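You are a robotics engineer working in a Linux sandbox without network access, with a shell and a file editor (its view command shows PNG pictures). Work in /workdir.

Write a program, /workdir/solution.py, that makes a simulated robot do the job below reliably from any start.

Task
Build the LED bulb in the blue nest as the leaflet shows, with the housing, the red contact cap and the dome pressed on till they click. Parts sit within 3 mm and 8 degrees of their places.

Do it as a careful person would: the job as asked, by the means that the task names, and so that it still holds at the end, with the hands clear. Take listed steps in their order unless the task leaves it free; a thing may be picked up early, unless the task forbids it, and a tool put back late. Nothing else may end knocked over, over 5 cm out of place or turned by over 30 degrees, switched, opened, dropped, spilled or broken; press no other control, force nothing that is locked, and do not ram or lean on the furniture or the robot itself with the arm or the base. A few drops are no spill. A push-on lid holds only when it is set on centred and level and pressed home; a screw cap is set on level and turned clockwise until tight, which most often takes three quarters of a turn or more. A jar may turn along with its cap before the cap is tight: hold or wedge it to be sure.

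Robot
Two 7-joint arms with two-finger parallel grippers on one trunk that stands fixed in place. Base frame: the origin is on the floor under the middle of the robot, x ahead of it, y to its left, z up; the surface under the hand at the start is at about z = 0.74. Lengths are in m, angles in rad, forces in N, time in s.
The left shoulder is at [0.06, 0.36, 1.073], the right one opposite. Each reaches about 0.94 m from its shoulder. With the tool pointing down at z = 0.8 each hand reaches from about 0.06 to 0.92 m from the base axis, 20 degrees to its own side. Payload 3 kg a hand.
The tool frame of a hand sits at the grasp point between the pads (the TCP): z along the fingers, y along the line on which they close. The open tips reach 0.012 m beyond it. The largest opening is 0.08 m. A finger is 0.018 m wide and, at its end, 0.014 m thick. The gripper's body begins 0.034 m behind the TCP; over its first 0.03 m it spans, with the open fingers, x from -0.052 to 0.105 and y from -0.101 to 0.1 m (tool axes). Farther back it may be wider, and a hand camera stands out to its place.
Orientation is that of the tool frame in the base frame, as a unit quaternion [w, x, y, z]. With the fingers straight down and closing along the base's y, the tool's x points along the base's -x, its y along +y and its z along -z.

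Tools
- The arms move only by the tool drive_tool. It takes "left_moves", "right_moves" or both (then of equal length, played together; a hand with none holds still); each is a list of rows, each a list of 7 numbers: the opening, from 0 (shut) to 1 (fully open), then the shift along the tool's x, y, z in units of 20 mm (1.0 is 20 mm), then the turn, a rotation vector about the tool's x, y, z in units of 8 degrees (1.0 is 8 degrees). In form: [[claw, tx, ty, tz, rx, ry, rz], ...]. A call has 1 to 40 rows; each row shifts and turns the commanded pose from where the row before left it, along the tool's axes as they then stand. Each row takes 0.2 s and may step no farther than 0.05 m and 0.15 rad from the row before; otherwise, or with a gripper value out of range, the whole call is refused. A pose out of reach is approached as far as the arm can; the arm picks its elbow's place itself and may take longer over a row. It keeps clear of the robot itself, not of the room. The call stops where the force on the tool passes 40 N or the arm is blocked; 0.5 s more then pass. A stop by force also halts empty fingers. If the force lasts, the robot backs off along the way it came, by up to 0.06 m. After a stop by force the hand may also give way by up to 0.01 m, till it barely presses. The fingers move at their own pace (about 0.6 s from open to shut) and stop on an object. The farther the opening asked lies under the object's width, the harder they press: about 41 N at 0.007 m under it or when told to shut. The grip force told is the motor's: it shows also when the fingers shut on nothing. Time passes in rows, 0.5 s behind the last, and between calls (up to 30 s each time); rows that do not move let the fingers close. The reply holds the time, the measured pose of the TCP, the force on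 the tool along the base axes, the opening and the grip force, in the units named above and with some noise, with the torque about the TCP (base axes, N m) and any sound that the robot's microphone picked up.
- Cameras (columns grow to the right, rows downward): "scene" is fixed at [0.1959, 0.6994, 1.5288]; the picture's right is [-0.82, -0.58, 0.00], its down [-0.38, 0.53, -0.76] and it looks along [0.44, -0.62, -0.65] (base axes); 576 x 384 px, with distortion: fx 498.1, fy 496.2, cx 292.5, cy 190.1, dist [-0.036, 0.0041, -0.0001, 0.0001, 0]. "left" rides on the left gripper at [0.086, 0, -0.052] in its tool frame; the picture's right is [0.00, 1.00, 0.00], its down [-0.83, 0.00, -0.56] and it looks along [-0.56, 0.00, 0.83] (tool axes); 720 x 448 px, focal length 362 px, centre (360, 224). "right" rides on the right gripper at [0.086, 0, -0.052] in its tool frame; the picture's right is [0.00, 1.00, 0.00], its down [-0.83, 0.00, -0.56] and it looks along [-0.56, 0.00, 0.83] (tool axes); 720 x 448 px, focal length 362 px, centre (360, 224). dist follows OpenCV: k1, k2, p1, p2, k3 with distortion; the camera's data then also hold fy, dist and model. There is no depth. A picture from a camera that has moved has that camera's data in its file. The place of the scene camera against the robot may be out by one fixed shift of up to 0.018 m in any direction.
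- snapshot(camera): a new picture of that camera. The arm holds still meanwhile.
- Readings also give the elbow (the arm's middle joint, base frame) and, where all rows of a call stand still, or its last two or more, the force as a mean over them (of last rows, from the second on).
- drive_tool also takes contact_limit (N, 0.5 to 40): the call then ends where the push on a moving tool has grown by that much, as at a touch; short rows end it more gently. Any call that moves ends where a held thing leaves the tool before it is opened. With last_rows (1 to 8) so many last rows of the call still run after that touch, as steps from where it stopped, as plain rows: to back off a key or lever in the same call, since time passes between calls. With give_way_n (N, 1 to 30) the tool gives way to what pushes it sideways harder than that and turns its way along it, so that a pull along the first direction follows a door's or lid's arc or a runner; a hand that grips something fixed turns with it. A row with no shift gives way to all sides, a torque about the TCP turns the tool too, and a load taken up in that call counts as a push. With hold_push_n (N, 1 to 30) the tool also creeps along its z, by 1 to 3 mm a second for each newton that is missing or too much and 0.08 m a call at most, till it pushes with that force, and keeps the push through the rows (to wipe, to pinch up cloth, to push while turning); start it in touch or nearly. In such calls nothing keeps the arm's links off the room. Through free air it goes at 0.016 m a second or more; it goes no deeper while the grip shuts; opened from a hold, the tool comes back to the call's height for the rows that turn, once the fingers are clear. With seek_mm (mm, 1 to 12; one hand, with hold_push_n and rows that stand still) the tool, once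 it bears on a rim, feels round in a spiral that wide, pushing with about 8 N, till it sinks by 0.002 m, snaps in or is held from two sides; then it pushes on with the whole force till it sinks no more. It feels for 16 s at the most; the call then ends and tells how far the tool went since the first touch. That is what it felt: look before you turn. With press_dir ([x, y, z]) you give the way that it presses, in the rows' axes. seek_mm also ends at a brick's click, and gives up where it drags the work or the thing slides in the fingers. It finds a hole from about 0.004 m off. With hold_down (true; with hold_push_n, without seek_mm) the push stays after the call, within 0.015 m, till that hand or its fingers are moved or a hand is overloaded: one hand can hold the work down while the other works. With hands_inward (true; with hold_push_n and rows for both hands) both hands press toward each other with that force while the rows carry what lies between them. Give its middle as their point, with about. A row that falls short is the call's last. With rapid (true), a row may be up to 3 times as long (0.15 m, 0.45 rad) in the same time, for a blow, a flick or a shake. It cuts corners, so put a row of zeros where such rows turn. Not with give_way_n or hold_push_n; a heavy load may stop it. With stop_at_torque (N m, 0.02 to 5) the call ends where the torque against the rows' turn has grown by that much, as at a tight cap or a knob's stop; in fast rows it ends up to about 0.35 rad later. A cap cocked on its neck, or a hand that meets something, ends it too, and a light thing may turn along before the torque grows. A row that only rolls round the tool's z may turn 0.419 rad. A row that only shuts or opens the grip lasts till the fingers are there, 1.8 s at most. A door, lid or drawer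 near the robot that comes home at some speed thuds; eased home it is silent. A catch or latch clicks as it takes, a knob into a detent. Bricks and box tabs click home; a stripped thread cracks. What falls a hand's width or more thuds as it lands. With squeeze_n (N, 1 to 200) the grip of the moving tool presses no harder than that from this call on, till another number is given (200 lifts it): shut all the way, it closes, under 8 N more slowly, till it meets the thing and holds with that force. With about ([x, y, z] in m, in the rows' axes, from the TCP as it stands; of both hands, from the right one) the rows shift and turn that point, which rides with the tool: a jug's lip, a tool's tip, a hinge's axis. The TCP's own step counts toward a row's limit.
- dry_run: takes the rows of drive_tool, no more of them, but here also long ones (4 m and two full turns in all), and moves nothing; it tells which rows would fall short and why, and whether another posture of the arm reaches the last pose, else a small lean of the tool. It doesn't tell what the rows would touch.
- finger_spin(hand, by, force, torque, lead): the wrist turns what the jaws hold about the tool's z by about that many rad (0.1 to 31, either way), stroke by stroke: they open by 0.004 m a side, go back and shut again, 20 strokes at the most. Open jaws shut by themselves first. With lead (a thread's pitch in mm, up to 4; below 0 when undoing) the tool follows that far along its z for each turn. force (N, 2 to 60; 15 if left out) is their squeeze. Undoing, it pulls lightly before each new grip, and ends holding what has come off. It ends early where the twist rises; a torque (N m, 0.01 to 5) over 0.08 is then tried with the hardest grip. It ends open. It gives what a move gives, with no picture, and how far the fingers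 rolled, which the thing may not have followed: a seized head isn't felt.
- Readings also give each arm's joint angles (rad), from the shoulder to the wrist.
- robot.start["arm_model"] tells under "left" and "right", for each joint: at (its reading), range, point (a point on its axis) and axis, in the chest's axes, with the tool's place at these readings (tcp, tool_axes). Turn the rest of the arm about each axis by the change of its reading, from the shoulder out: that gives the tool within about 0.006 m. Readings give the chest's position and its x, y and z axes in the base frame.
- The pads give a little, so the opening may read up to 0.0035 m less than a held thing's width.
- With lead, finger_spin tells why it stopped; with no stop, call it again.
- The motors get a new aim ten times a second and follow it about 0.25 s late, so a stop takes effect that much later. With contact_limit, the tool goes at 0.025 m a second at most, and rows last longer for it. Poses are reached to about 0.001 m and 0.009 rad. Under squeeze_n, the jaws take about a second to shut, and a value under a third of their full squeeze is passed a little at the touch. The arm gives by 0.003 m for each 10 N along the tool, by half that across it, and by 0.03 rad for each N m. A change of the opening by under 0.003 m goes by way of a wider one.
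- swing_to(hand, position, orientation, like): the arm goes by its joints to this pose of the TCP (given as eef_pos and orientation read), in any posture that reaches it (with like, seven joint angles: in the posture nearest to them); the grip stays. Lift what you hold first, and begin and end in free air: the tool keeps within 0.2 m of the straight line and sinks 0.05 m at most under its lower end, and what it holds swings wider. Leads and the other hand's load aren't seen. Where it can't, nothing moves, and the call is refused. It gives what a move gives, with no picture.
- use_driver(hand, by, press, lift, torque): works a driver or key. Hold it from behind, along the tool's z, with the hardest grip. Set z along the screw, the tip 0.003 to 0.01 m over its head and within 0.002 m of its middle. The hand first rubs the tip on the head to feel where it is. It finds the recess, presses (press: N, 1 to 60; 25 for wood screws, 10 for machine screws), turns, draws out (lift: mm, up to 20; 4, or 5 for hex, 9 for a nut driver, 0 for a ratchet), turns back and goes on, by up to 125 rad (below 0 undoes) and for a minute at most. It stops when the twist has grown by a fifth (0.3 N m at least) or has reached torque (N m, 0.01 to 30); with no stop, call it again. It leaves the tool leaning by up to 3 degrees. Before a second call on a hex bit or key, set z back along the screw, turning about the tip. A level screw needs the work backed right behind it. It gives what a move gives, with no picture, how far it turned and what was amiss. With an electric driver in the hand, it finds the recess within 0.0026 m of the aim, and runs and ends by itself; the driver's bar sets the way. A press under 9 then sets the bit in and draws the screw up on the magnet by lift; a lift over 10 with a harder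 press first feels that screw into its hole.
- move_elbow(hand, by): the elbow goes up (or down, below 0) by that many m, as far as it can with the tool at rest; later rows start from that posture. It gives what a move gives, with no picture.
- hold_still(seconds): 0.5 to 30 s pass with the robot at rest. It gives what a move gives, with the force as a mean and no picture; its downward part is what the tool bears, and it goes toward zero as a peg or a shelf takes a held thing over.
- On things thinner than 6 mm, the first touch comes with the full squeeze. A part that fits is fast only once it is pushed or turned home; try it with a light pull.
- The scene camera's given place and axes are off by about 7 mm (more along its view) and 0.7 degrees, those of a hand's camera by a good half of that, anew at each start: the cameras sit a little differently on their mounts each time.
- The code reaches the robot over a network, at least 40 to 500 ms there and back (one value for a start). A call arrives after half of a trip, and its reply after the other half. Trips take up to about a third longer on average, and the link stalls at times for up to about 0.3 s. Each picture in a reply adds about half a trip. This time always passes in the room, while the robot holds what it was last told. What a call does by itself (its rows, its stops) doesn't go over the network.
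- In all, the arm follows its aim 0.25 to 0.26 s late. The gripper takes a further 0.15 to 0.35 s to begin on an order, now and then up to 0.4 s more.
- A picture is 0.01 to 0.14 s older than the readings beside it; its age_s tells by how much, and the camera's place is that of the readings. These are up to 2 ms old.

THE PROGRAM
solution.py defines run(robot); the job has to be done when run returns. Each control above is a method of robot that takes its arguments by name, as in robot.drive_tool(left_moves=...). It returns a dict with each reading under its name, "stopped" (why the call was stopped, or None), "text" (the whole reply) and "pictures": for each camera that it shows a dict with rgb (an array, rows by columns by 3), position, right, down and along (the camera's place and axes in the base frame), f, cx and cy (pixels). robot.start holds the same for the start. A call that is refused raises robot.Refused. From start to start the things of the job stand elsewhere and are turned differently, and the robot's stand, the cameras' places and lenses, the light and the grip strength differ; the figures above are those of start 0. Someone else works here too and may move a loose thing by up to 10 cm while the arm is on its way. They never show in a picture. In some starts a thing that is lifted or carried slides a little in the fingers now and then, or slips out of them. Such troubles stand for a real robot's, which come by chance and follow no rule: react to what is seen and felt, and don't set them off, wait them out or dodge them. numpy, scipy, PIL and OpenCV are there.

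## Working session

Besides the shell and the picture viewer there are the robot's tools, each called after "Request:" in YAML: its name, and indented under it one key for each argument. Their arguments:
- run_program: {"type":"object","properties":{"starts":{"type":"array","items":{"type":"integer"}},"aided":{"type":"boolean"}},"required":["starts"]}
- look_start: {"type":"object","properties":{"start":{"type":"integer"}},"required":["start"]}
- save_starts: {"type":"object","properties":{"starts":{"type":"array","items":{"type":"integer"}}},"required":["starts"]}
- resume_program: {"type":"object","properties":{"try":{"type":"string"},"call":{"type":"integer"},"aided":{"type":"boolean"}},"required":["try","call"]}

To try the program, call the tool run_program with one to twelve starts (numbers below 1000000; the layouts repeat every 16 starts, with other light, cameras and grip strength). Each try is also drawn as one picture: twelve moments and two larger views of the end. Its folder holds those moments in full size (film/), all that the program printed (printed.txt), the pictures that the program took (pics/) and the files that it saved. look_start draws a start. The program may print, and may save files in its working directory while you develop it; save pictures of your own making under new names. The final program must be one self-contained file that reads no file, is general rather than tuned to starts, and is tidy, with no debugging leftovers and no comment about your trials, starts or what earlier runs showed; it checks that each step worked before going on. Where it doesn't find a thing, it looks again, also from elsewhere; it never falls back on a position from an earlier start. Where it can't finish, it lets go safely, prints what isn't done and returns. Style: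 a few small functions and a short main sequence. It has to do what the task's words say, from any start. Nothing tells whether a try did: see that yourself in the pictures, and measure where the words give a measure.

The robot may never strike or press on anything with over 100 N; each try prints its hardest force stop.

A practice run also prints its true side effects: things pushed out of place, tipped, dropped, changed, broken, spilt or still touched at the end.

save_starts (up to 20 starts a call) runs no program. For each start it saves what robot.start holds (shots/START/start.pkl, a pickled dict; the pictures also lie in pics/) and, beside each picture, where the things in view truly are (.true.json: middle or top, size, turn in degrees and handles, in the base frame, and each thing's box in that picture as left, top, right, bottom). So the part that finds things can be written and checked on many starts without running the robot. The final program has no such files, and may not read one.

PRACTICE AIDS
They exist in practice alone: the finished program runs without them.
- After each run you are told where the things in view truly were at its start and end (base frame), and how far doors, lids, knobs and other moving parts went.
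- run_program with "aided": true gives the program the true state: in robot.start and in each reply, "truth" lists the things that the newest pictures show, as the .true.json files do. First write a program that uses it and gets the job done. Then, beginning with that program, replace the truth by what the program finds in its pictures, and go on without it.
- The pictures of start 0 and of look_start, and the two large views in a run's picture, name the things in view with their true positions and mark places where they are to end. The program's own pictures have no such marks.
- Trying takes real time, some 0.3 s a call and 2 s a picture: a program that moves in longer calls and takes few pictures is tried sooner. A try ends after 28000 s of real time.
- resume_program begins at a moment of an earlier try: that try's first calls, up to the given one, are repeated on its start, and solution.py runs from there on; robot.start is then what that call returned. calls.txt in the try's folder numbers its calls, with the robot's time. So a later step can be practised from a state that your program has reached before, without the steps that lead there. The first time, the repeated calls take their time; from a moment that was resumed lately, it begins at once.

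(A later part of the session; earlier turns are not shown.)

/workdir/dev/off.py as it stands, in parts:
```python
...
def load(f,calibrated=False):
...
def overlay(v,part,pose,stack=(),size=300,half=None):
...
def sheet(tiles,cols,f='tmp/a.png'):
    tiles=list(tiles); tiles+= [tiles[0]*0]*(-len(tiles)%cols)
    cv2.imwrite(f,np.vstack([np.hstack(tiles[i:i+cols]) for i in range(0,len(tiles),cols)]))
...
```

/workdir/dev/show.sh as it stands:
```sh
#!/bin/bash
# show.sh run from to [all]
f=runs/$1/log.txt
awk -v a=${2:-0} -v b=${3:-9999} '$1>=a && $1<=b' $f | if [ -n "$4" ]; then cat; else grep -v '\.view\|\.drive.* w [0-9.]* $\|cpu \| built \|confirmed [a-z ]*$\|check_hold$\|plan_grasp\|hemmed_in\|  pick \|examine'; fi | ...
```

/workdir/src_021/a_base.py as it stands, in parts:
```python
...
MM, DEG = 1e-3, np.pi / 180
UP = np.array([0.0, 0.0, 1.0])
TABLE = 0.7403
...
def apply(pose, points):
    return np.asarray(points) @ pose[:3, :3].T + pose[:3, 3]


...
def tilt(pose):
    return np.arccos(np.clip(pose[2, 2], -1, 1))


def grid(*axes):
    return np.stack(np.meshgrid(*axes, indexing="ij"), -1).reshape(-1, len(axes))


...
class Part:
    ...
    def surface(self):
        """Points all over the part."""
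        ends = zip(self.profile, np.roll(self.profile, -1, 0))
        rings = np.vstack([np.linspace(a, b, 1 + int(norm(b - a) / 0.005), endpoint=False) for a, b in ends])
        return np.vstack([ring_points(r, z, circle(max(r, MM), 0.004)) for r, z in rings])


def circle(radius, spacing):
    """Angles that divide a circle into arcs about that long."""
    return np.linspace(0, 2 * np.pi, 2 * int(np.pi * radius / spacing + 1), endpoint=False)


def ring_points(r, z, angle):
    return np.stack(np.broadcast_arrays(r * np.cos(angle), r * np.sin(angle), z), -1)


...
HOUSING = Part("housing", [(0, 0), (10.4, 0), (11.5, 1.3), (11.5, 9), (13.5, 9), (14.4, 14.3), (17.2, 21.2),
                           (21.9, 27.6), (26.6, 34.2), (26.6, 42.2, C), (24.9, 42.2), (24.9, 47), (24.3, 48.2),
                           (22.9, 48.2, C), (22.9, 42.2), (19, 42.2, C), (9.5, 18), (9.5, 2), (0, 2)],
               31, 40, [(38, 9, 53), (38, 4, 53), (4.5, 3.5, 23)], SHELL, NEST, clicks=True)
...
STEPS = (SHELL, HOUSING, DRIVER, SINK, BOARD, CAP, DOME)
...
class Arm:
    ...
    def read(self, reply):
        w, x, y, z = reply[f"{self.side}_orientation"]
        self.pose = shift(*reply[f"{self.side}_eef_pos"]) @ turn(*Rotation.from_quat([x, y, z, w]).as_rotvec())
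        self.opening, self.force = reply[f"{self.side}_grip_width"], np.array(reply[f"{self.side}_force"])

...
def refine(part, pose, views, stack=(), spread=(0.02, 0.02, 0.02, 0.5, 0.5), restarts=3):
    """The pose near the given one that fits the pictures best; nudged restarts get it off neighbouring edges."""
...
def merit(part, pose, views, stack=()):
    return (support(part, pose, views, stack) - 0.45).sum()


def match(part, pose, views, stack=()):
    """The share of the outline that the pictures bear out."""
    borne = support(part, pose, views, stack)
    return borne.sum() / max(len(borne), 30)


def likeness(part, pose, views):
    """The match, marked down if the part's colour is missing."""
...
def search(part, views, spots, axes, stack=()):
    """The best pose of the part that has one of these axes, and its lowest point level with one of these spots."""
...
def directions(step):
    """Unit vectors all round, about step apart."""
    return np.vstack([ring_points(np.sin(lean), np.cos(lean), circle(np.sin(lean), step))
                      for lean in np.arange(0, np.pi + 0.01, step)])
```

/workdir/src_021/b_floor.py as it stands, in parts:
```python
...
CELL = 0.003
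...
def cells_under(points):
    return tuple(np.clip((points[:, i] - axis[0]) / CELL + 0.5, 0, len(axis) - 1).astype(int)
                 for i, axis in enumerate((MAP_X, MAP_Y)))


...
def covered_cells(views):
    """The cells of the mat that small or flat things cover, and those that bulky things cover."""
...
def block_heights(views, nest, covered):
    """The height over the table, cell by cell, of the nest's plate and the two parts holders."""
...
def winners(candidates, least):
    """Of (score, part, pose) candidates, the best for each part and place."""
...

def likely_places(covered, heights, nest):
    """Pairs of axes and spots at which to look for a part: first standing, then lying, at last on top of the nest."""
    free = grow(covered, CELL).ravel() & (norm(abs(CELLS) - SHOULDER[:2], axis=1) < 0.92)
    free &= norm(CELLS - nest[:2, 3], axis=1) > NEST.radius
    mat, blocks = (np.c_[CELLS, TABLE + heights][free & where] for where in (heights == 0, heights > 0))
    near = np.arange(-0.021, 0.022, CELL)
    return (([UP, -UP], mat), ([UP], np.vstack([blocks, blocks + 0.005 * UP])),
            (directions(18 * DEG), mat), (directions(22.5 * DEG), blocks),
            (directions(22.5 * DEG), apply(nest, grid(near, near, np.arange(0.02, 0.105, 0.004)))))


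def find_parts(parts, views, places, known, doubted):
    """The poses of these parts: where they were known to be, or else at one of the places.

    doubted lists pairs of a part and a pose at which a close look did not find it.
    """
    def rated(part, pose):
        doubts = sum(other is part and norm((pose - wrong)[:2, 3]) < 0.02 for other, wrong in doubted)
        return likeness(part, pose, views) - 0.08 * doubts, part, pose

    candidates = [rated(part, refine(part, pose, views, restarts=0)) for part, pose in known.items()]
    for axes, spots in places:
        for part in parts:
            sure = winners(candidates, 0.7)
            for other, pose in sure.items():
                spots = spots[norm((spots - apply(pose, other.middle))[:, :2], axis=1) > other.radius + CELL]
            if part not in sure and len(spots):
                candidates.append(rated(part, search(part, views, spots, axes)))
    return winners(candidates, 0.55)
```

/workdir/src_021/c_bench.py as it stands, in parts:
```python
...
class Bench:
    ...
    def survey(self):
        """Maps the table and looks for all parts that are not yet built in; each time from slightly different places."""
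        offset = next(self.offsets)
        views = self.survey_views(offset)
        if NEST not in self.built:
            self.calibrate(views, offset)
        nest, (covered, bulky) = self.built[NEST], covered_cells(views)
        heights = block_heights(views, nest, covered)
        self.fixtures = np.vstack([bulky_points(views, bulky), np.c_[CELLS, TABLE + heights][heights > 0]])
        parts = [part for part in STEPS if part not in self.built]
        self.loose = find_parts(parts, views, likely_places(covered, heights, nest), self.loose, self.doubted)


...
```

View /workdir/runs/022_start209/film.png

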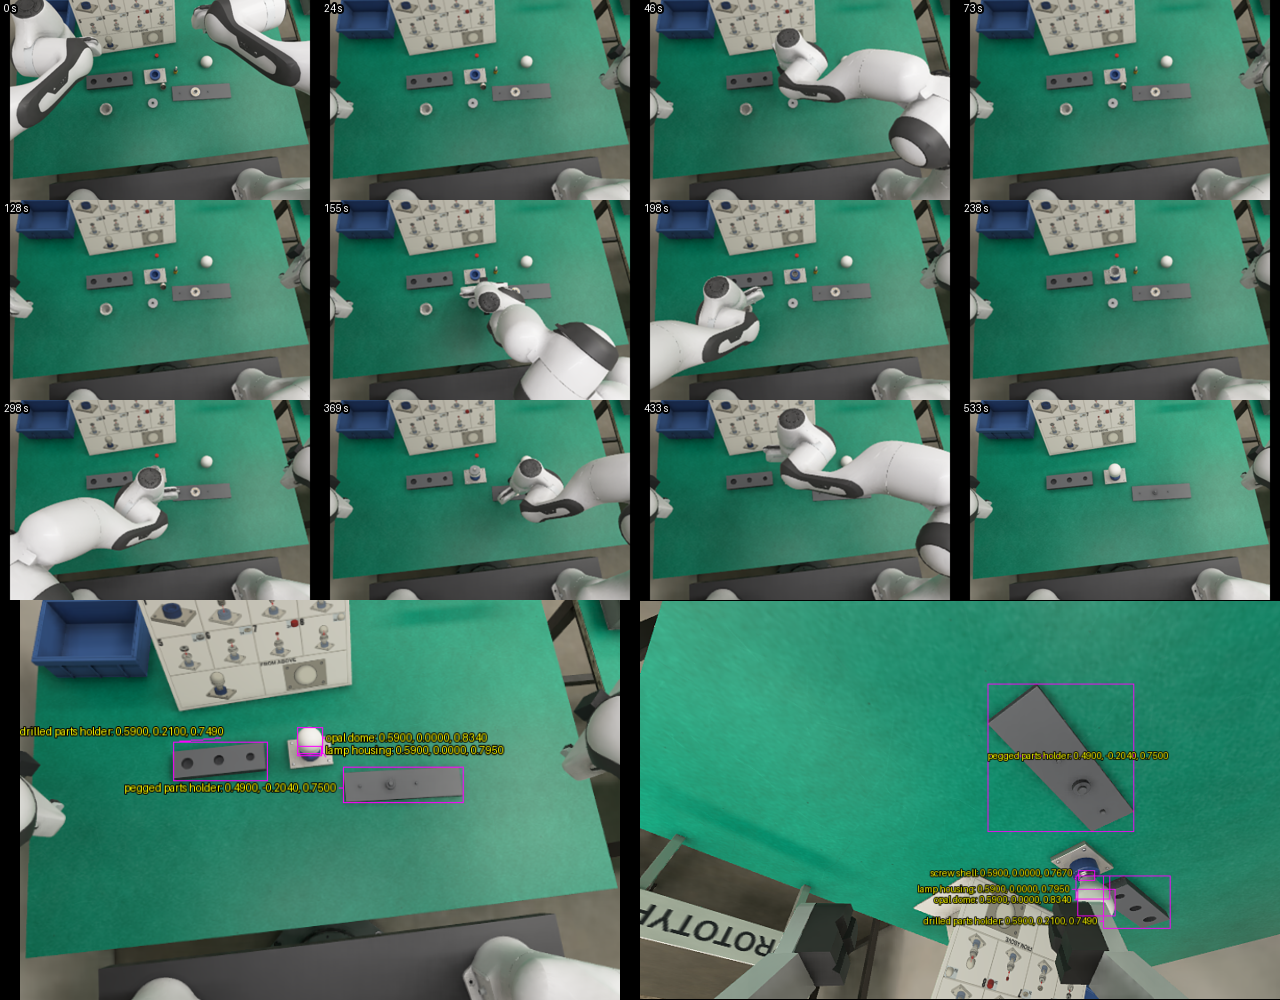

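```bash
cd /workdir && dev/show.sh 021_start163 395 470 all
```

```text
395 . r 5 {6} [639.6 48.5 833.6] F [-1. 2. 3.9] w 54.1 
395 press_home
396 . r 9 {6} [639.4 51.9 832.5] F [-0.8 0.3 0.6] w 54.1 stopped in row 7 TOUCH
397 .rest [0.7 -0.3 1.2] [-0.2 -0.8 1.1]
398 . r 1 [638.9 50.6 832.6] F [-0.2 -0.1 1.3] w 54.1 
399 . r 9 {6} [638.6 50.8 832.3] F [-0.3 0.5 1.5] w 54.1 stopped in row 5 TOUCH
400 .rest [0.5 -0.8 -0.4] [-0.2 1. 0.6]
401 . r 1 [638.5 50. 832.5] F [0.2 1.2 0.8] w 54.1 
402 . r 10 {8} [639.7 51.6 832.2] F [-0.5 0.3 1.1] w 54.1 stopped in row 7 TOUCH
403 .rest [0.3 0.7 -0.3] [-0.2 1. 2.8]
404 . r 1 [639. 52.5 831.9] F [0.2 1. 1.4] w 54.1 
405 . r 12 {12} [638.9 52.8 830.9] F [0.1 0.8 2.1] w 53.9 stopped in row 11 TOUCH
406 .rest [0.1 0.2 -0.8] [-0.7 0.9 3.2]
407 . r 1 [639.1 52.5 831.3] F [0.1 0.7 3.1] w 53.9 
408 . r 13 {16} [638.3 53.9 830.5] F [0.2 1.3 2.3] w 53.9 stopped in row 13 TOUCH
409 .rest [0.7 -0.3 0.3] [-0.9 3.1 3.7]
410 . r 1 [639. 54.1 830.8] F [0. 0.8 3.9] w 53.9 
411 . r 15 {20} [639.3 54.5 828.4] F [-2.7 5.2 21.9] w 53.9 
412 . r 1 [639.9 51.2 826.8] F [0. 0.7 -0.3] w 62.9 heard: snap
413 . r 10 [639. 50.3 861.5] F [1.4 -0.9 -0.1] w 62.9 
413 check_stack dome
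414 . r 8 [636.6 48.8 936.7] F [-0.1 -0.5 -0.4] w 62.9 
416 .view 52
417 . r 12 [638.1 46.7 935.3] F [-0.6 0.3 -0.1] w 62.9 
419 .view 53
419 built nest at [640. 49.9 755.8] tilt 0.0
419 built screw shell at [639.9 49.6 767.3] tilt 0.3 ERR [-0.1 -0.4 0.3] tt 3 age 0
419 built housing at [639.7 51.5 795.4] tilt 1.2 ERR [-0.3 0.5 0.4] tt 3 age 0
419 built driver at [639.5 49.6 807.3] tilt 0.4 ERR [0.5 -2.4 0.3] tt 3 age 0
419 built heat sink at [639.2 49.9 821.8] tilt 0.2 ERR [0.2 -2.1 -0.2] tt 3 age 0
419 built diode board at [640. 49.5 830.8] tilt 0.9 ERR [1. -3.5 -0.2] tt 3 age 0
419 built contact cap at [639.7 49.7 840.8] tilt 0.9 ERR [0.7 -3.3 -0.2] tt 3 age 0
419 built dome at [639.1 53. 834.1] tilt 4.3 ERR [0.1 -0. 0.1] tt 3 age 0
419 cpu 11
419 straighten
419 plan_grasp dome
420 . r 13 [469.9 -438.9 1053.2] F [0.8 0.5 -0.6] w 62.9 
421 .move_ r 0 {'hand': 'right', 'by': 0.1} [470.5 -438.1 1053.] F [-0.1 0.5 0.1] w 62.9 [-2.86, 0.48, 2.64, 2.58, -0.11, 0.89, -0.9]
422 cost 3.9 left yaw -86 skew -0 roll 1 gap 8 tips 9.3 direct True
423 . l 12 [636.1 57. 879.8] F [0.3 0.5 -1.] w 70.7 
425 .view 54
425 dome at [639.2 52.6 834.1] tilt 4.3 ERR [0.2 -0.4 0.1] tt 3 age 0 match [0.77]
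426 . l 10 {4} [639.2 53. 840.8] F [-0.1 -0.3 0.8] w 70.7 
427 . l 4 {4} [639.7 53.1 835.5] F [-0.5 0.2 0.5] w 70.7 
428 . l 1 [639.6 53.3 834.6] F [-0.6 0.3 0.4] w 54.0 
429 . l 1 {5} [639.9 51.2 834.4] F [-0.4 1. -0.1] w 54.0 
430 . l 1 {5} [639.8 50.4 834.4] F [0.7 0.6 2.] w 54.0 
431 . l 1 [639.5 50.7 833.1] F [0.6 -0.4 -0.1] w 71.0 
432 . l 8 [640. 53.7 871.] F [0.2 -0.4 0.] w 71.0 
432 check_stack dome
433 . l 5 [638.9 50.8 934.9] F [0.7 -0.4 0.5] w 71.0 
435 .view 55
436 . l 12 [636.1 49.2 935.8] F [-0.3 0.1 -0.7] w 71.0 
438 .view 56
438 built nest at [640. 49.9 755.8] tilt 0.0
438 built screw shell at [639.9 49.6 767.3] tilt 0.3 ERR [-0.1 -0.4 0.3] tt 8 age 0
438 built housing at [639.4 51.5 795.4] tilt 1.4 ERR [3.4 1.5 -0.6] tt 8 age 0
438 built driver at [639.5 49.6 807.3] tilt 0.4 ERR [5.5 -1.4 0.3] tt 8 age 0
438 built heat sink at [639.2 49.9 821.8] tilt 0.2 ERR [7.2 -1.1 -0.2] tt 8 age 0
438 built diode board at [640. 49.5 830.8] tilt 0.9 ERR [9. -2.5 -0.2] tt 8 age 0
438 built contact cap at [639.7 49.7 840.8] tilt 0.9 ERR [9.7 -1.3 -0.2] tt 8 age 0
438 built dome at [631.1 51.2 834.1] tilt 6.4 ERR [0.1 0.2 0.1] tt 8 age 0
438 TROUBLE the bulb leaned in the nest
438 straighten
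438 plan_grasp dome
439 cost 3.0 left yaw -12 skew -0 roll 0 gap 8 tips 9.3 direct True
440 . l 6 [625.9 53.1 878.2] F [0.4 -0.7 0.7] w 71.0 
442 .view 57
442 dome at [631.5 51.1 833.8] tilt 6.4 ERR [0.5 0.1 -0.2] tt 8 age 0 match [0.78]
443 . l 10 {4} [630.7 51.2 841.1] F [0. -0.3 0.5] w 71.0 
444 . l 4 {4} [633.2 51.1 834.9] F [-0.1 0.5 0.8] w 71.0 
445 . l 1 [633.2 51.1 834.9] F [0.1 0. 0.2] w 53.4 
446 . l 3 {5} [641. 49.1 834.9] F [-1.6 0.3 0.2] w 53.4 
447 . l 1 {5} [640.9 49.6 834.8] F [-0.5 -0.7 1.] w 53.4 
448 . l 1 {5} [641.5 49.5 835.2] F [-2. -0.1 2.3] w 53.4 
449 . l 1 [641.5 49.5 835.2] F [-0.1 -0.6 -0.1] w 70.7 
450 . l 8 [637.8 51.4 872.4] F [-0.2 -0.2 0.1] w 70.7 
450 check_stack dome
451 . l 10 [638.5 53.6 935.1] F [0.6 -0.6 0.1] w 70.7 
453 .view 58
454 . l 12 [636.6 48.7 935.1] F [0.4 0.8 0.] w 70.7 
456 .view 59
456 built nest at [640. 49.9 755.8] tilt 0.0
456 built screw shell at [639.9 49.6 767.3] tilt 0.3 ERR [-0.1 -0.4 0.3] tt 0 age 0
456 built housing at [640.4 49.9 795.4] tilt 1.0 ERR [0.4 -0.1 0.4] tt 0 age 0
456 built driver at [639.5 49.6 807.3] tilt 0.4 ERR [-0.5 -0.4 0.3] tt 0 age 0
456 built heat sink at [639.2 49.9 821.8] tilt 0.2 ERR [-0.8 -0.1 -0.2] tt 0 age 0
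456 built diode board at [640. 49.5 830.8] tilt 0.9 ERR [1. -0.5 -0.2] tt 0 age 0
456 built contact cap at [639.7 49.7 840.8] tilt 0.9 ERR [-0.3 -0.3 -0.2] tt 0 age 0
456 built dome at [640.1 49.9 834.1] tilt 0.3 ERR [0.1 -0.1 0.1] tt 0 age 0
456 TROUBLE the bulb leaned in the nest
456 straighten
457 . l 12 [469.1 437.6 1052.1] F [-0.6 -0.4 -0.1] w 70.7 
458 .move_ l 0 {'hand': 'left', 'by': 0.1} [469.2 437.4 1052.] F [0. 0. 0.1] w 70.7 [-0.12, -0.43, -0.12, 2.59, 0.13, 0.89, -1.09]
```

```bash
cd /workdir && python dev/sum.py 021 | cut -c1-1500; cat dev/off.py; cat dev/e5.py
```

```text
021_start160 | snaps 3 | 255 slide driver -0.4 2.4 | 282 slide heat sink -0.2 5.4 | 310 slide diode board -0.2 3.6 | 338 slide contact cap -0.5 2.8
021_start162 | snaps 3 | rest | 283 slide heat sink -0.3 3.4 | 360 slide dome 0.0 2.1
021_start163 | snaps 3 | rest | 251 slide housing 0.1 2.0 | 271 cost 16.7 right yaw 132 skew -50 roll 0 gap 8 tips 56.4 | rest | 419 ERR built driver 0.5 -2.4 0.3 | 419 ERR built heat sink 0.2 -2.1 -0.2 | 419 ERR built diode board 1. -3.5 -0.2 | 419 ERR built contact cap 0.7 -3.3 -0.2 | 438 ERR built housing 3.4 1.5 -0.6 | 438 ERR built driver 5.5 -1.4 0.3 | 438 ERR built heat sink 7.2 -1.1 -0.2 | 438 ERR built diode board 9. -2.5 -0.2 | 438 ERR built contact cap 9.7 -1.3 -0.2 | 438 ! bulb leaned in the nest | 456 ! bulb leaned in the nest
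021_start166 | snaps 3 | rest
021_start168 | snaps 3 | 217 cost 11.3 left yaw -169 skew -20 roll 0 gap 8 tips 29.5 | 278 slide heat sink 0.0 4.7
021_start169 | snaps 3 | 338 slide contact cap -1.0 2.0
021_start171 | snaps 3 | 243 cost 63.4 right yaw 147 skew 80 roll 0 gap 8 tips 13.3 direct False | 249 ! driver needs a better grip | 249 set_down | 260 driver match [0.34, 0.39] | 260 ERR drive driver 2.5 44.4 3.  | 260 ! driver is not where it was seen | 301 cost 55.0 right yaw 87 skew 70 roll 0 gap 8 tips 12.6 direct False | 307 ! driver needs a better grip | 307 set_down
021_start173 | snaps 3 | 233 slide screw shell -2.2 1.0 | rest | 282 ! housing is not in sight | 316 ! housing is not in sight | 350 ! housing is not in sight | 393 cost 8.4 left yaw 58 skew -20 roll -13 gap 8 tips 34.2 | 420 driver match [0.67] | 496 cost 13.5 left yaw 45 skew -30 roll 0 gap 8 tips 5.8
"""offline helpers"""
import pickle,glob,sys,time,types,json
src=''.join(open(f).read() for f in sorted(glob.glob('/workdir/src/[a-z]_*.py')))
exec(compile(src,'src','exec'),globals())
np.set_printoptions(precision=2, suppress=True, linewidth=200)
class FakeArm:
    def __init__(s,side): s.side=side; s.sign=1 if side=='left' else -1; s.mount=CAMERA_MOUNT
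def load(f,calibrated=False):
    arms={s:FakeArm(s) for s in ('left','right')}; V=[]
    for l in pickle.load(open(f,'rb')):
        if isinstance(l,tuple):
            P=np.eye(4); P[:3,:3]=l[4]; P[:3,3]=l[3]; l=dict(tag=l[0],side=l[2],pose=P,opening=.08,pic=l[5],truth=None,mount=CAMERA_MOUNT)
        if l['pic']['rgb'].ndim<3: l['pic']['rgb']=cv2.imdecode(l['pic']['rgb'],1)
        A=arms[l['side']]; A.pose=l.get('after',l['pose']); A.opening=l['opening']
        v=View(A,l['pic']); v.tag=l['tag']; v.truth=l['truth']; v.rgb=l['pic']['rgb']; v.log=l; V.append(v)
        if calibrated: A.mount=l['mount']
    return arms,V
def overlay(v,part,pose,stack=(),size=300,half=None):
    pts,px,n=v.outline(part,inv(v.camera)@pose,stack)
    c=v.pixels(apply(pose,UP*part.height/2)); half=half or max(20,1.35*max(part.radius,part.height/2)*v.focal/norm(pose[:3,3]-v.camera[:3,3]))
    z=size/2/half; M=np.array([[-z,0,size/2+z*c[0]],[0,-z,size/2+z*c[1]]])
    t=cv2.warpAffine(v.rgb[:,:,::-1].copy(),M,(size,size),flags=cv2.INTER_CUBIC)
    if len(px):
        o,w=v.nearest_edges(px,n,1.5); s=w*np.exp(-(o/1.2)**4)
        for p,k in zip(px@M[:,:2].T+M[:,2],s): cv2.circle(t,(int(p[0]*16),int(p[1]*16)),14,(255,0,255) if k>.5 else (0,0,255),-1,cv2.LINE_AA,4)
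    return t
def sheet(tiles,cols,f='tmp/a.png'):
    tiles=list(tiles); tiles+= [tiles[0]*0]*(-len(tiles)%cols)
    cv2.imwrite(f,np.vstack([np.hstack(tiles[i:i+cols]) for i in range(0,len(tiles),cols)]))
DEBUG=True
NAMES={'screw shell':SHELL,'lamp housing':HOUSING,'driver':DRIVER,'heat sink':SINK,'diode board':BOARD,'contact cap':CAP,'opal dome':DOME}
def scatter(bench, part, rng):
    """lays the part somewhere awkward: on or by a block, by another part, or far away"""
    arm = pick(bench, part); nest = bench.built[NEST][:3, 3]
    low = bench.fixtures[bench.fixtures[:, 2] < TABLE + 0.02]; points = bench.obstacles(part)
    for _ in range(300):
        u = rng.random(); a = rng.random() * 6.283; d = np.array([np.cos(a), np.sin(a), 0])
        if u < 0.6: spot = low[rng.integers(len(low))] + d * part.radius * rng.random()
        elif u < 0.85:
            other = list(bench.loose)[rng.integers(len(bench.loose))]
            spot = apply(bench.loose[other], other.middle) + d * (part.radius + other.radius + 0.003 + 0.012 * rng.random())
        else: spot = np.array([0.78 + 0.08 * rng.random(), rng.uniform(-.4, .4), 0])
        under = points[norm((points - spot)[:, :2], axis=1) < part.radius + 0.002]
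        z = under[:, 2].max(initial=TABLE)
        if z > TABLE + 0.0195: continue
        tools = [shift(*spot[:2], z + 0.002) @ turn(z=y * DEG) @ plan_standing(part, arm.held, arm.width) @ inv(arm.held) for y in range(0, 360, 20)]
        tools = sorted((t for t in tools if arm.strain(t) < 8 and room(t, points, arm.width, 0.005) > 2 * MM), key=arm.strain)
        if tools: break
    bench.travel(arm, shift(z=0.012) @ tools[0]); arm.follow((tools[0], 2 * MM), contact_limit=3)
    bench.loose[part] = arm.pose @ arm.held; arm.let_go(0.005)
def dev_run(robot):
    rng = np.random.default_rng(int(robot.start['pictures']['left']['rgb'].astype(np.int64).sum()))
    bench = Bench(robot); bench.survey()
    for i in rng.permutation(7)[:6]:
        if STEPS[i] is not BOARD or rng.random() < .3: persist(bench, scatter, STEPS[i], attempts=1) if False else scatter_try(bench, STEPS[i], rng)
    persist(bench, Bench.park, attempts=2)
    robot.start = robot.hold_still(seconds=2)
    LINES.clear(); VIEWS.clear(); STATES.clear(); say('SCATTERED')
    plain_run(robot)
def scatter_try(bench, part, rng):
    try: empty_hands(bench); scatter(bench, part, rng)
    except (Trouble, KeyError) as e: print('scatter:', e)
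```

```bash
cd /workdir && grep -n "SCATTERED\|housing at\|not in sight" runs/021_start173/log.txt | cut -c1-170 | head -40
```

```text
1: 112  268.8 SCATTERED
180: 282  671.2  TROUBLE the housing is not in sight
216: 316  763.8  TROUBLE the housing is not in sight
252: 350  854.5  TROUBLE the housing is not in sight
286: 384  944.2   housing at [566.9 247.  759.9] tilt 64.7 ERR [-0.1 -0.  -0.1] true tilt 65 age 0
297: 392  990.8    housing at [566.9 246.6 760. ] tilt 65.2 ERR [-0.1 -0.4 -0. ] true tilt 65 age 0 match [0.87, 0.71]
303: 396 1006.0   housing at [566.9 246.8 760.1] tilt 65.2 ERR [-0.1 -0.2  0.1] true tilt 65 age 0 match [0.71]
307: 399 1013.3   held [12.5  0.  43.6] axis [-19.6   0. ] housing at [567.1 246.7 760. ] tilt 65.1 ERR [ 0.1 -0.3  0. ] true tilt 65 age 3
313: 402 1020.5    held [12.5  0.  44.1] axis [-20.   0.] housing at [640.9 100.  812. ] tilt 0.4 ERR [-0.1 -0.  -0. ] true tilt 0 age 0
327: 413 1042.0   built housing at [640.   99.7 795.4] tilt 0.5 ERR [ 0.  -0.3  0.4] true tilt 0 age 0
363: 438 1095.3   built housing at [639.9  99.7 795.4] tilt 0.2 ERR [-0.1 -0.3  0.4] true tilt 1 age 0
399: 462 1148.8   built housing at [640.1  99.6 795.4] tilt 0.4 ERR [ 0.1 -0.4  0.4] true tilt 0 age 0
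440: 490 1204.1   built housing at [640.2  99.8 795.4] tilt 0.8 ERR [ 0.2 -0.2  0.4] true tilt 0 age 0
481: 516 1263.2   built housing at [639.7  99.7 795.4] tilt 1.1 ERR [-0.3 -0.3  0.4] true tilt 2 age 0
521: 541 1315.5   built housing at [640.   99.5 795.4] tilt 1.1 ERR [ 0.  -0.5  0.4] true tilt 1 age 0
```

```bash
cd /workdir && cat > dev/t20.py <<'EOF'
exec(open('/workdir/dev/off.py').read())
run=sys.argv[1]
arms,V=load(f'runs/{run}/views.pkl',True)
S=pickle.load(open(f'runs/{run}/states.pkl','rb'))
sv=[v for v in V if v.tag.endswith('survey')]
print(len(sv),[ (v.log['call']) for v in sv][::8])
nest=S[-1]['built']['nest']
true=None
for s in S:
    if 'housing' in s['loose']: true=s['loose']['housing']
print(true)
if true is None:
    true=None
for k in range(0,len(sv),8):
    views=sv[k:k+8]
    t=[t for v in views for t in (v.truth or []) if t['name']=='lamp housing']
    print(k,t[0] if t else None)
    covered,bulky=covered_cells(views); heights=block_heights(views,nest,covered)
    img=np.zeros(covered.shape+(3,),np.uint8); img[covered]=(255,255,255); img[bulky]=(0,0,255); img[(heights>0).reshape(covered.shape)]=(255,128,0)
    c=cells_under(np.array([t[0]['centre']])); cv2.circle(img,(int(c[1][0]),int(c[0][0])),10,(0,255,0),1)
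    cv2.imwrite(f'tmp/m{k//8}.png',img[::-1,::-1])
sheet([cv2.imread(f'tmp/m{k}.png') for k in range(len(sv)//8)],3)
EOF
python dev/t20.py 021_start173
```

```text
56 [115, 167, 195, 259, 293, 327, 361]
None
0 {'name': 'lamp housing', 'centre': [0.567, 0.247, 0.76], 'size': [0.053, 0.053, 0.048], 'yaw': 147.0, 'tilt': 65, 'foot_top_z': [0.72, 0.8]}
8 {'name': 'lamp housing', 'centre': [0.567, 0.247, 0.76], 'size': [0.053, 0.053, 0.048], 'yaw': 147.0, 'tilt': 65, 'foot_top_z': [0.72, 0.8]}
16 {'name': 'lamp housing', 'centre': [0.567, 0.247, 0.76], 'size': [0.053, 0.053, 0.048], 'yaw': 147.0, 'tilt': 65, 'foot_top_z': [0.72, 0.8]}
24 {'name': 'lamp housing', 'centre': [0.567, 0.247, 0.76], 'size': [0.053, 0.053, 0.048], 'yaw': 147.0, 'tilt': 65, 'foot_top_z': [0.72, 0.8]}
32 {'name': 'lamp housing', 'centre': [0.567, 0.247, 0.76], 'size': [0.053, 0.053, 0.048], 'yaw': 147.0, 'tilt': 65, 'foot_top_z': [0.72, 0.8]}
40 {'name': 'lamp housing', 'centre': [0.567, 0.247, 0.76], 'size': [0.053, 0.053, 0.048], 'yaw': 147.0, 'tilt': 65, 'foot_top_z': [0.72, 0.8]}
48 {'name': 'lamp housing', 'centre': [0.567, 0.247, 0.76], 'size': [0.053, 0.053, 0.048], 'yaw': 147.0, 'tilt': 65, 'foot_top_z': [0.72, 0.8]}
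```

View /workdir/tmp/a.png

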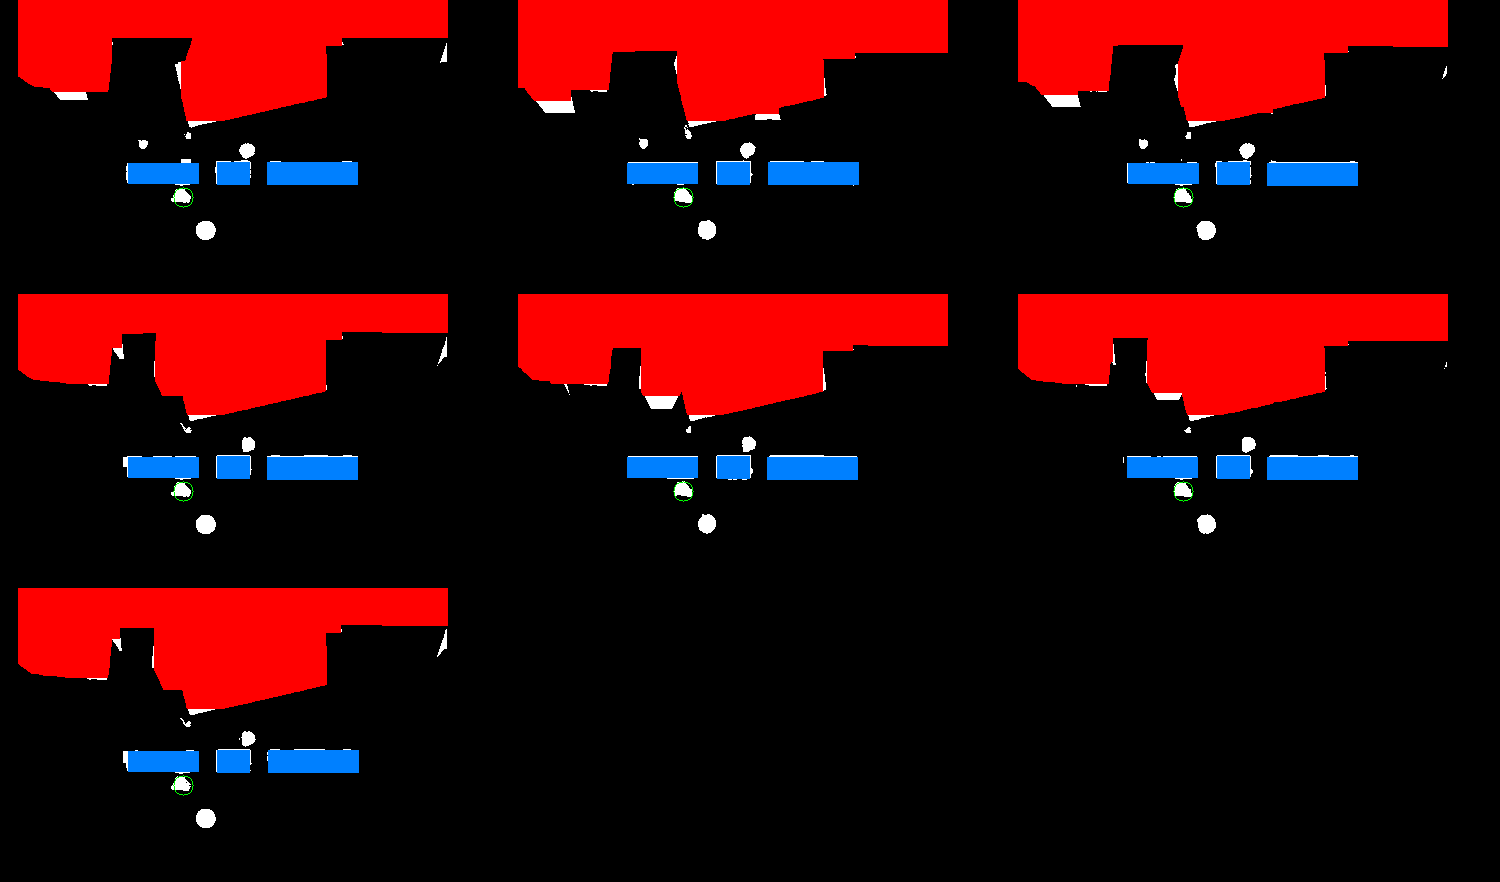

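```bash
cd /workdir && cat > dev/t21.py <<'EOF'
exec(open('/workdir/dev/off.py').read())
run='021_start173'
arms,V=load(f'runs/{run}/views.pkl',True)
S=pickle.load(open(f'runs/{run}/states.pkl','rb'))
sv=[v for v in V if v.tag.endswith('survey')]
nest=S[-1]['built']['nest']
ex=[v for v in V if 'examine:housing' in v.tag]
near=np.arange(-0.012,0.013,0.002)
true=search(HOUSING,ex,grid(near,near,[0])+[.567,.247,TABLE],directions(18*DEG))
print(apply(true,HOUSING.middle),tilt(true)/DEG,true[:3,2],match(HOUSING,true,ex), apply(true,HOUSING.surface)[:,2].min())
tiles=[]
for k in range(0,len(sv),8):
    views=sv[k:k+8]
    covered,bulky=covered_cells(views); heights=block_heights(views,nest,covered)
    P=likely_places(covered,heights,nest)
    r=refine(HOUSING,true,views)
    print(k,'true',round(match(HOUSING,true,views),2),round(merit(HOUSING,true,views)),'refined',round(match(HOUSING,r,views),2),[round(match(HOUSING,true,[v]),2) for v in views])
    axes,spots=P[2]
    t=time.time(); q=search(HOUSING,views,spots,axes)
    print('  search',apply(q,HOUSING.middle)*1e3,q[:3,2],round(match(HOUSING,q,views),2),round(merit(HOUSING,q,views)),round(time.time()-t))
    if k in(0,24): tiles+=[overlay(v,HOUSING,true,size=250) for v in views[:4]]+[overlay(v,HOUSING,q,size=250) for v in views[:2]]
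sheet(tiles,6)
EOF
python dev/t21.py
```

```text
Still running in the background as job /tmp/bash_jobs.1000/4b9b354a2664 (pid 4612).
```

View /workdir/tmp/a.png

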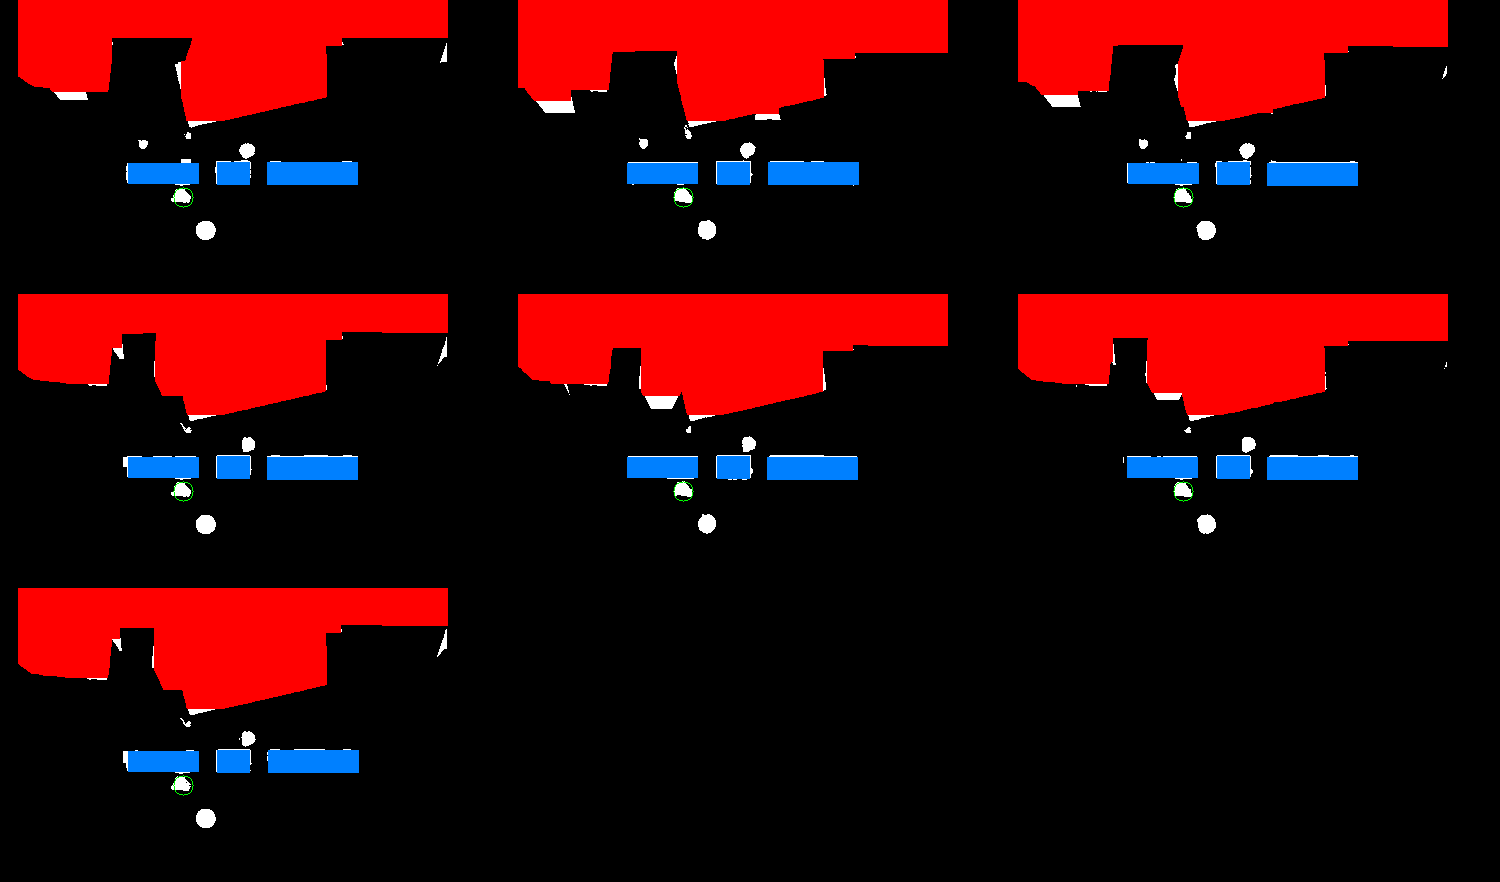

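```bash
cat /tmp/bash_jobs.1000/4b9b354a2664/stdout; nproc; top -bn1 | head -12
```

```text
2
top - 23:00:02 up  6:13,  0 users,  load average: 1.33, 1.12, 2.18
Tasks: 76 total, 2 running, 74 sleep, 0 d-sleep, 0 stopped, 0 zombie
%Cpu(s): 52.4 us,  0.0 sy,  0.0 ni, 45.2 id,  2.4 wa,  0.0 hi,  0.0 si,  0.0 st 
MiB Mem :   3987.3 total,   2765.5 free,   1194.4 used,    259.3 buff/cache     
MiB Swap:      0.0 total,      0.0 free,      0.0 used.   2792.8 avail Mem 

  PID USER      PR  NI    VIRT    RES    SHR S  %CPU  %MEM     TIME+ COMMAND
 4615 agent     20   0 1355784 901488  51024 R  98.3  22.1  10:07.50 python3.13
  619 root      20   0   19364  13732   5544 S   4.9   0.3   4:55.80 python3.13
    1 root      10 -10   68336  13460   9636 S   0.0   0.3   2:47.66 process_a+
    2 root      20   0       0      0      0 S   0.0   0.0   0:00.02 kthreadd
    3 root      20   0       0      0      0 S   0.0   0.0   0:00.00 pool_work+
```

```bash
cat /tmp/bash_jobs.1000/4b9b354a2664/stdout /tmp/bash_jobs.1000/4b9b354a2664/stderr
```

```text
[0.57 0.25 0.76] 65.05584404154408 [0.4  0.82 0.42] 0.7691952742756067 0.7399902311415624
0 true 0.67 300 refined 0.69 [np.float64(0.66), np.float64(0.65), np.float64(0.71), np.float64(0.61), np.float64(0.0), np.float64(0.0), np.float64(0.0), np.float64(0.85)]
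  search [467.01 175.57 773.26] [ 0.12  0.15 -0.98] 0.64 125 90
8 true 0.7 439 refined 0.7 [np.float64(0.7), np.float64(0.67), np.float64(0.76), np.float64(0.64), np.float64(0.0), np.float64(0.0), np.float64(0.0), np.float64(0.0)]
  search [466.1  180.88 770.64] [ 0.18 -0.18 -0.97] 0.63 104 82
16 true 0.65 324 refined 0.71 [np.float64(0.72), np.float64(0.63), np.float64(0.62), np.float64(0.62), np.float64(0.0), np.float64(0.0), np.float64(0.0), np.float64(0.0)]
  search [466.52 180.93 772.14] [ 0.14 -0.15 -0.98] 0.66 124 79
24 true 0.7 352 refined 0.73 [np.float64(0.71), np.float64(0.7), np.float64(0.72), np.float64(0.63), np.float64(0.0), np.float64(0.0), np.float64(0.0), np.float64(0.81)]
  search [466.28 175.02 773.65] [ 0.15  0.18 -0.97] 0.62 112 81
32 true 0.69 439 refined 0.71 [np.float64(0.72), np.float64(0.68), np.float64(0.75), np.float64(0.61), np.float64(0.0), np.float64(0.0), np.float64(0.0), np.float64(0.0)]
  search [466.19 181.03 771.36] [ 0.18 -0.18 -0.97] 0.66 119 77
40 true 0.66 338 refined 0.71 [np.float64(0.7), np.float64(0.61), np.float64(0.7), np.float64(0.62), np.float64(0.0), np.float64(0.0), np.float64(0.0), np.float64(0.0)]
  search [466.91 180.73 770.96] [ 0.12 -0.14 -0.98] 0.64 115 82
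48 true 0.68 303 refined 0.71 [np.float64(0.67), np.float64(0.62), np.float64(0.79), np.float64(0.58), np.float64(0.0), np.float64(0.0), np.float64(0.0), np.float64(0.82)]
  search [466.4  177.02 772.63] [ 0.13  0.09 -0.99] 0.61 105 78
```

View /workdir/tmp/a.png

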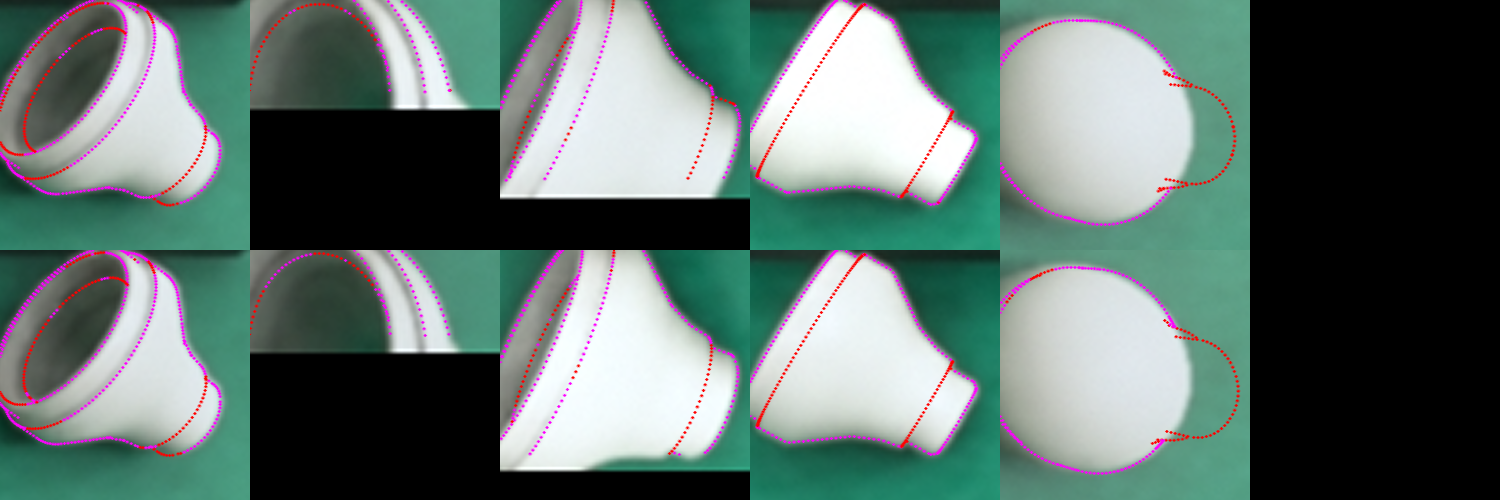

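```bash
cd /workdir && python - <<'EOF'
import re
a=open('src/a_base.py').read()
a=a.replace('''        return np.vstack([ring_points(r, z, circle(max(r, MM), 0.004)) for r, z in rings])

''','''        return np.vstack([ring_points(r, z, circle(max(r, MM), 0.004)) for r, z in rings])

    @cached_property
    def lying(self):
        """The directions of its axis in which it can lie on its side."""
        hull = cv2.convexHull(np.float32(self.profile))[:, 0]
        sides = [side / norm(side) for side in np.roll(hull, -1, 0) - hull if side[1] > MM and norm(side) > 7.1 * MM]
        return np.vstack([ring_points(dz, dr, circle(dz, 10 * DEG)) for dr, dz in sides])

''')
open('src/a_base.py','w').write(a)
b=open('src/b_floor.py').read()
b=b.replace('''def likely_places(covered, heights, nest):
    """Pairs of axes and spots at which to look for a part: first standing, then lying, at last on top of the nest."""
''','''def likely_places(parts, covered, heights, nest):
    """Triples of part, axes and spots to look at: first standing, then lying, then leaning, at last on top of the nest."""
''')
b=b.replace('''    return (([UP, -UP], mat), ([UP], np.vstack([blocks, blocks + 0.005 * UP])),
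            (directions(18 * DEG), mat), (directions(22.5 * DEG), blocks),
            (directions(22.5 * DEG), apply(nest, grid(near, near, np.arange(0.02, 0.105, 0.004)))))
''','''    pegs, on_top = blocks + 0.005 * UP, apply(nest, grid(near, near, np.arange(0.02, 0.105, 0.004)))
    for stage in zip(*([(part, [UP, -UP], mat), (part, [UP], np.vstack([blocks, pegs])),
                        (part, part.lying, np.vstack([mat, blocks])), (part, directions(18 * DEG), mat),
                        (part, directions(22.5 * DEG), blocks), (part, directions(22.5 * DEG), on_top)]
                       for part in parts)):
        yield from stage
''')
b=b.replace('''def find_parts(parts, views, places, known, doubted):
    """The poses of these parts: where they were known to be, or else at one of the places.
''','''def find_parts(views, places, known, doubted):
    """The poses of the parts: where they were known to be, or else at one of their places.
''')
b=b.replace('''    for axes, spots in places:
        for part in parts:
            sure = winners(candidates, 0.7)
            for other, pose in sure.items():
                spots = spots[norm((spots - apply(pose, other.middle))[:, :2], axis=1) > other.radius + CELL]
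            if part not in sure and len(spots):
                candidates.append(rated(part, search(part, views, spots, axes)))
''','''    for part, axes, spots in places:
        sure = winners(candidates, 0.7)
        for other, pose in sure.items():
            spots = spots[norm((spots - apply(pose, other.middle))[:, :2], axis=1) > other.radius + CELL]
        if part not in sure and len(spots):
            candidates.append(rated(part, search(part, views, spots, axes)))
''')
open('src/b_floor.py','w').write(b)
c=open('src/c_bench.py').read()
c=c.replace("find_parts(parts, views, likely_places(covered, heights, nest), self.loose, self.doubted)","find_parts(views, likely_places(parts, covered, heights, nest), self.loose, self.doubted)")
open('src/c_bench.py','w').write(c)
EOF
cat > dev/t22.py <<'EOF'
exec(open('/workdir/dev/off.py').read())
for p in STEPS: print(p.name,len(p.lying),np.unique(np.round(np.arccos(p.lying[:,2])/DEG)))
run='021_start173'
arms,V=load(f'runs/{run}/views.pkl',True)
S=pickle.load(open(f'runs/{run}/states.pkl','rb'))
sv=[v for v in V if v.tag.endswith('survey')]
nest=S[-1]['built']['nest']
plain=search
def search(part,views,spots,axes,*a):
    t=time.time(); q=plain(part,views,spots,axes,*a); print('  ',part.name,len(spots),len(axes),apply(q,part.middle)*1e3,round(tilt(q)/DEG),round(likeness(part,q,views),2),round(time.time()-t),flush=True); return q
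for k in (0,8):
    views=sv[k:k+8]
    covered,bulky=covered_cells(views); heights=block_heights(views,nest,covered)
    f=find_parts(views,likely_places(STEPS,covered,heights,nest),{},[])
    print({p.name:(apply(q,p.middle)*1e3).round().tolist() for p,q in f.items()})
EOF
timeout 560 python dev/t22.py
```

```text
screw shell 64 [44. 90.]
housing 72 [65. 90.]
driver 74 [90. 97.]
heat sink 46 [ 90. 166.]
diode board 20 [146.]
contact cap 38 [90.]
dome 36 [88.]
   screw shell 2414 2 [722.75 367.8  752.58] 3 0.77 5
   housing 2334 2 [467.65 173.76 765.96] 174 0.47 7
   driver 2334 2 [750.13 233.16 773.99] 0 0.67 3
   heat sink 2334 2 [706.36  59.46 748.48] 1 0.79 6
   diode board 2118 2 [881.02 583.83 743.67] 179 0.04 3
   contact cap 2118 2 [750.37 233.04 745.66] 175 0.16 4
   dome 2118 2 [468.82 178.81 761.11] 1 0.94 4
   housing 8262 1 [ 660.52 -273.84  781.17] 1 0.05 7
   driver 8262 1 [627.56  61.3  784.03] 8 0.02 5
   diode board 8262 1 [ 639.5  -110.32  759.34] 0 0.83 7
   contact cap 7860 1 [628.45  57.15 755.75] 3 0.76 4
   housing 5669 72 [567.06 246.95 760.24] 65 0.69 78
   driver 5669 74 [795.05 152.06 749.8 ] 90 0.07 55
   housing 1785 142 [565.12 243.14 763.28] 73 0.51 72
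   driver 1785 142 [750.13 233.16 773.99] 0 0.67 49
   housing 3884 94 [612.7  317.58 792.45] 112 0.43 63
   driver 3884 94 [ 640.64 -274.31  759.91] 90 -0.06 35
   housing 4950 94 [638.9   99.03 793.03] 165 0.3 52
   driver 4950 94 [659.01 106.25 884.37] 175 -0.12 32
{'dome': [469.0, 179.0, 761.0], 'diode board': [640.0, -110.0, 759.0], 'heat sink': [706.0, 59.0, 748.0], 'screw shell': [723.0, 368.0, 753.0], 'contact cap': [628.0, 57.0, 756.0], 'housing': [567.0, 247.0, 760.0], 'driver': [750.0, 233.0, 774.0]}
   screw shell 2886 2 [723.5  367.5  752.14] 6 0.72 4
   housing 2804 2 [469.09 170.91 764.77] 158 0.53 5
   driver 2804 2 [750.58 232.84 773.33] 0 0.73 4
   heat sink 2756 2 [706.5   59.13 748.23] 2 0.78 4
   diode board 2552 2 [841.   632.   744.75] 180 0.0 2
   contact cap 2552 2 [977.09 269.72 741.22] 28 -0.07 3
   dome 2552 2 [468.82 178.65 760.6 ] 2 0.97 3
   housing 8278 1 [642.5   -4.67 775.1 ] 2 0.11 6
   diode board 8278 1 [ 639.59 -110.75  759.82] 1 0.81 5
   contact cap 7876 1 [628.61  56.65 755.99] 2 0.81 2
```

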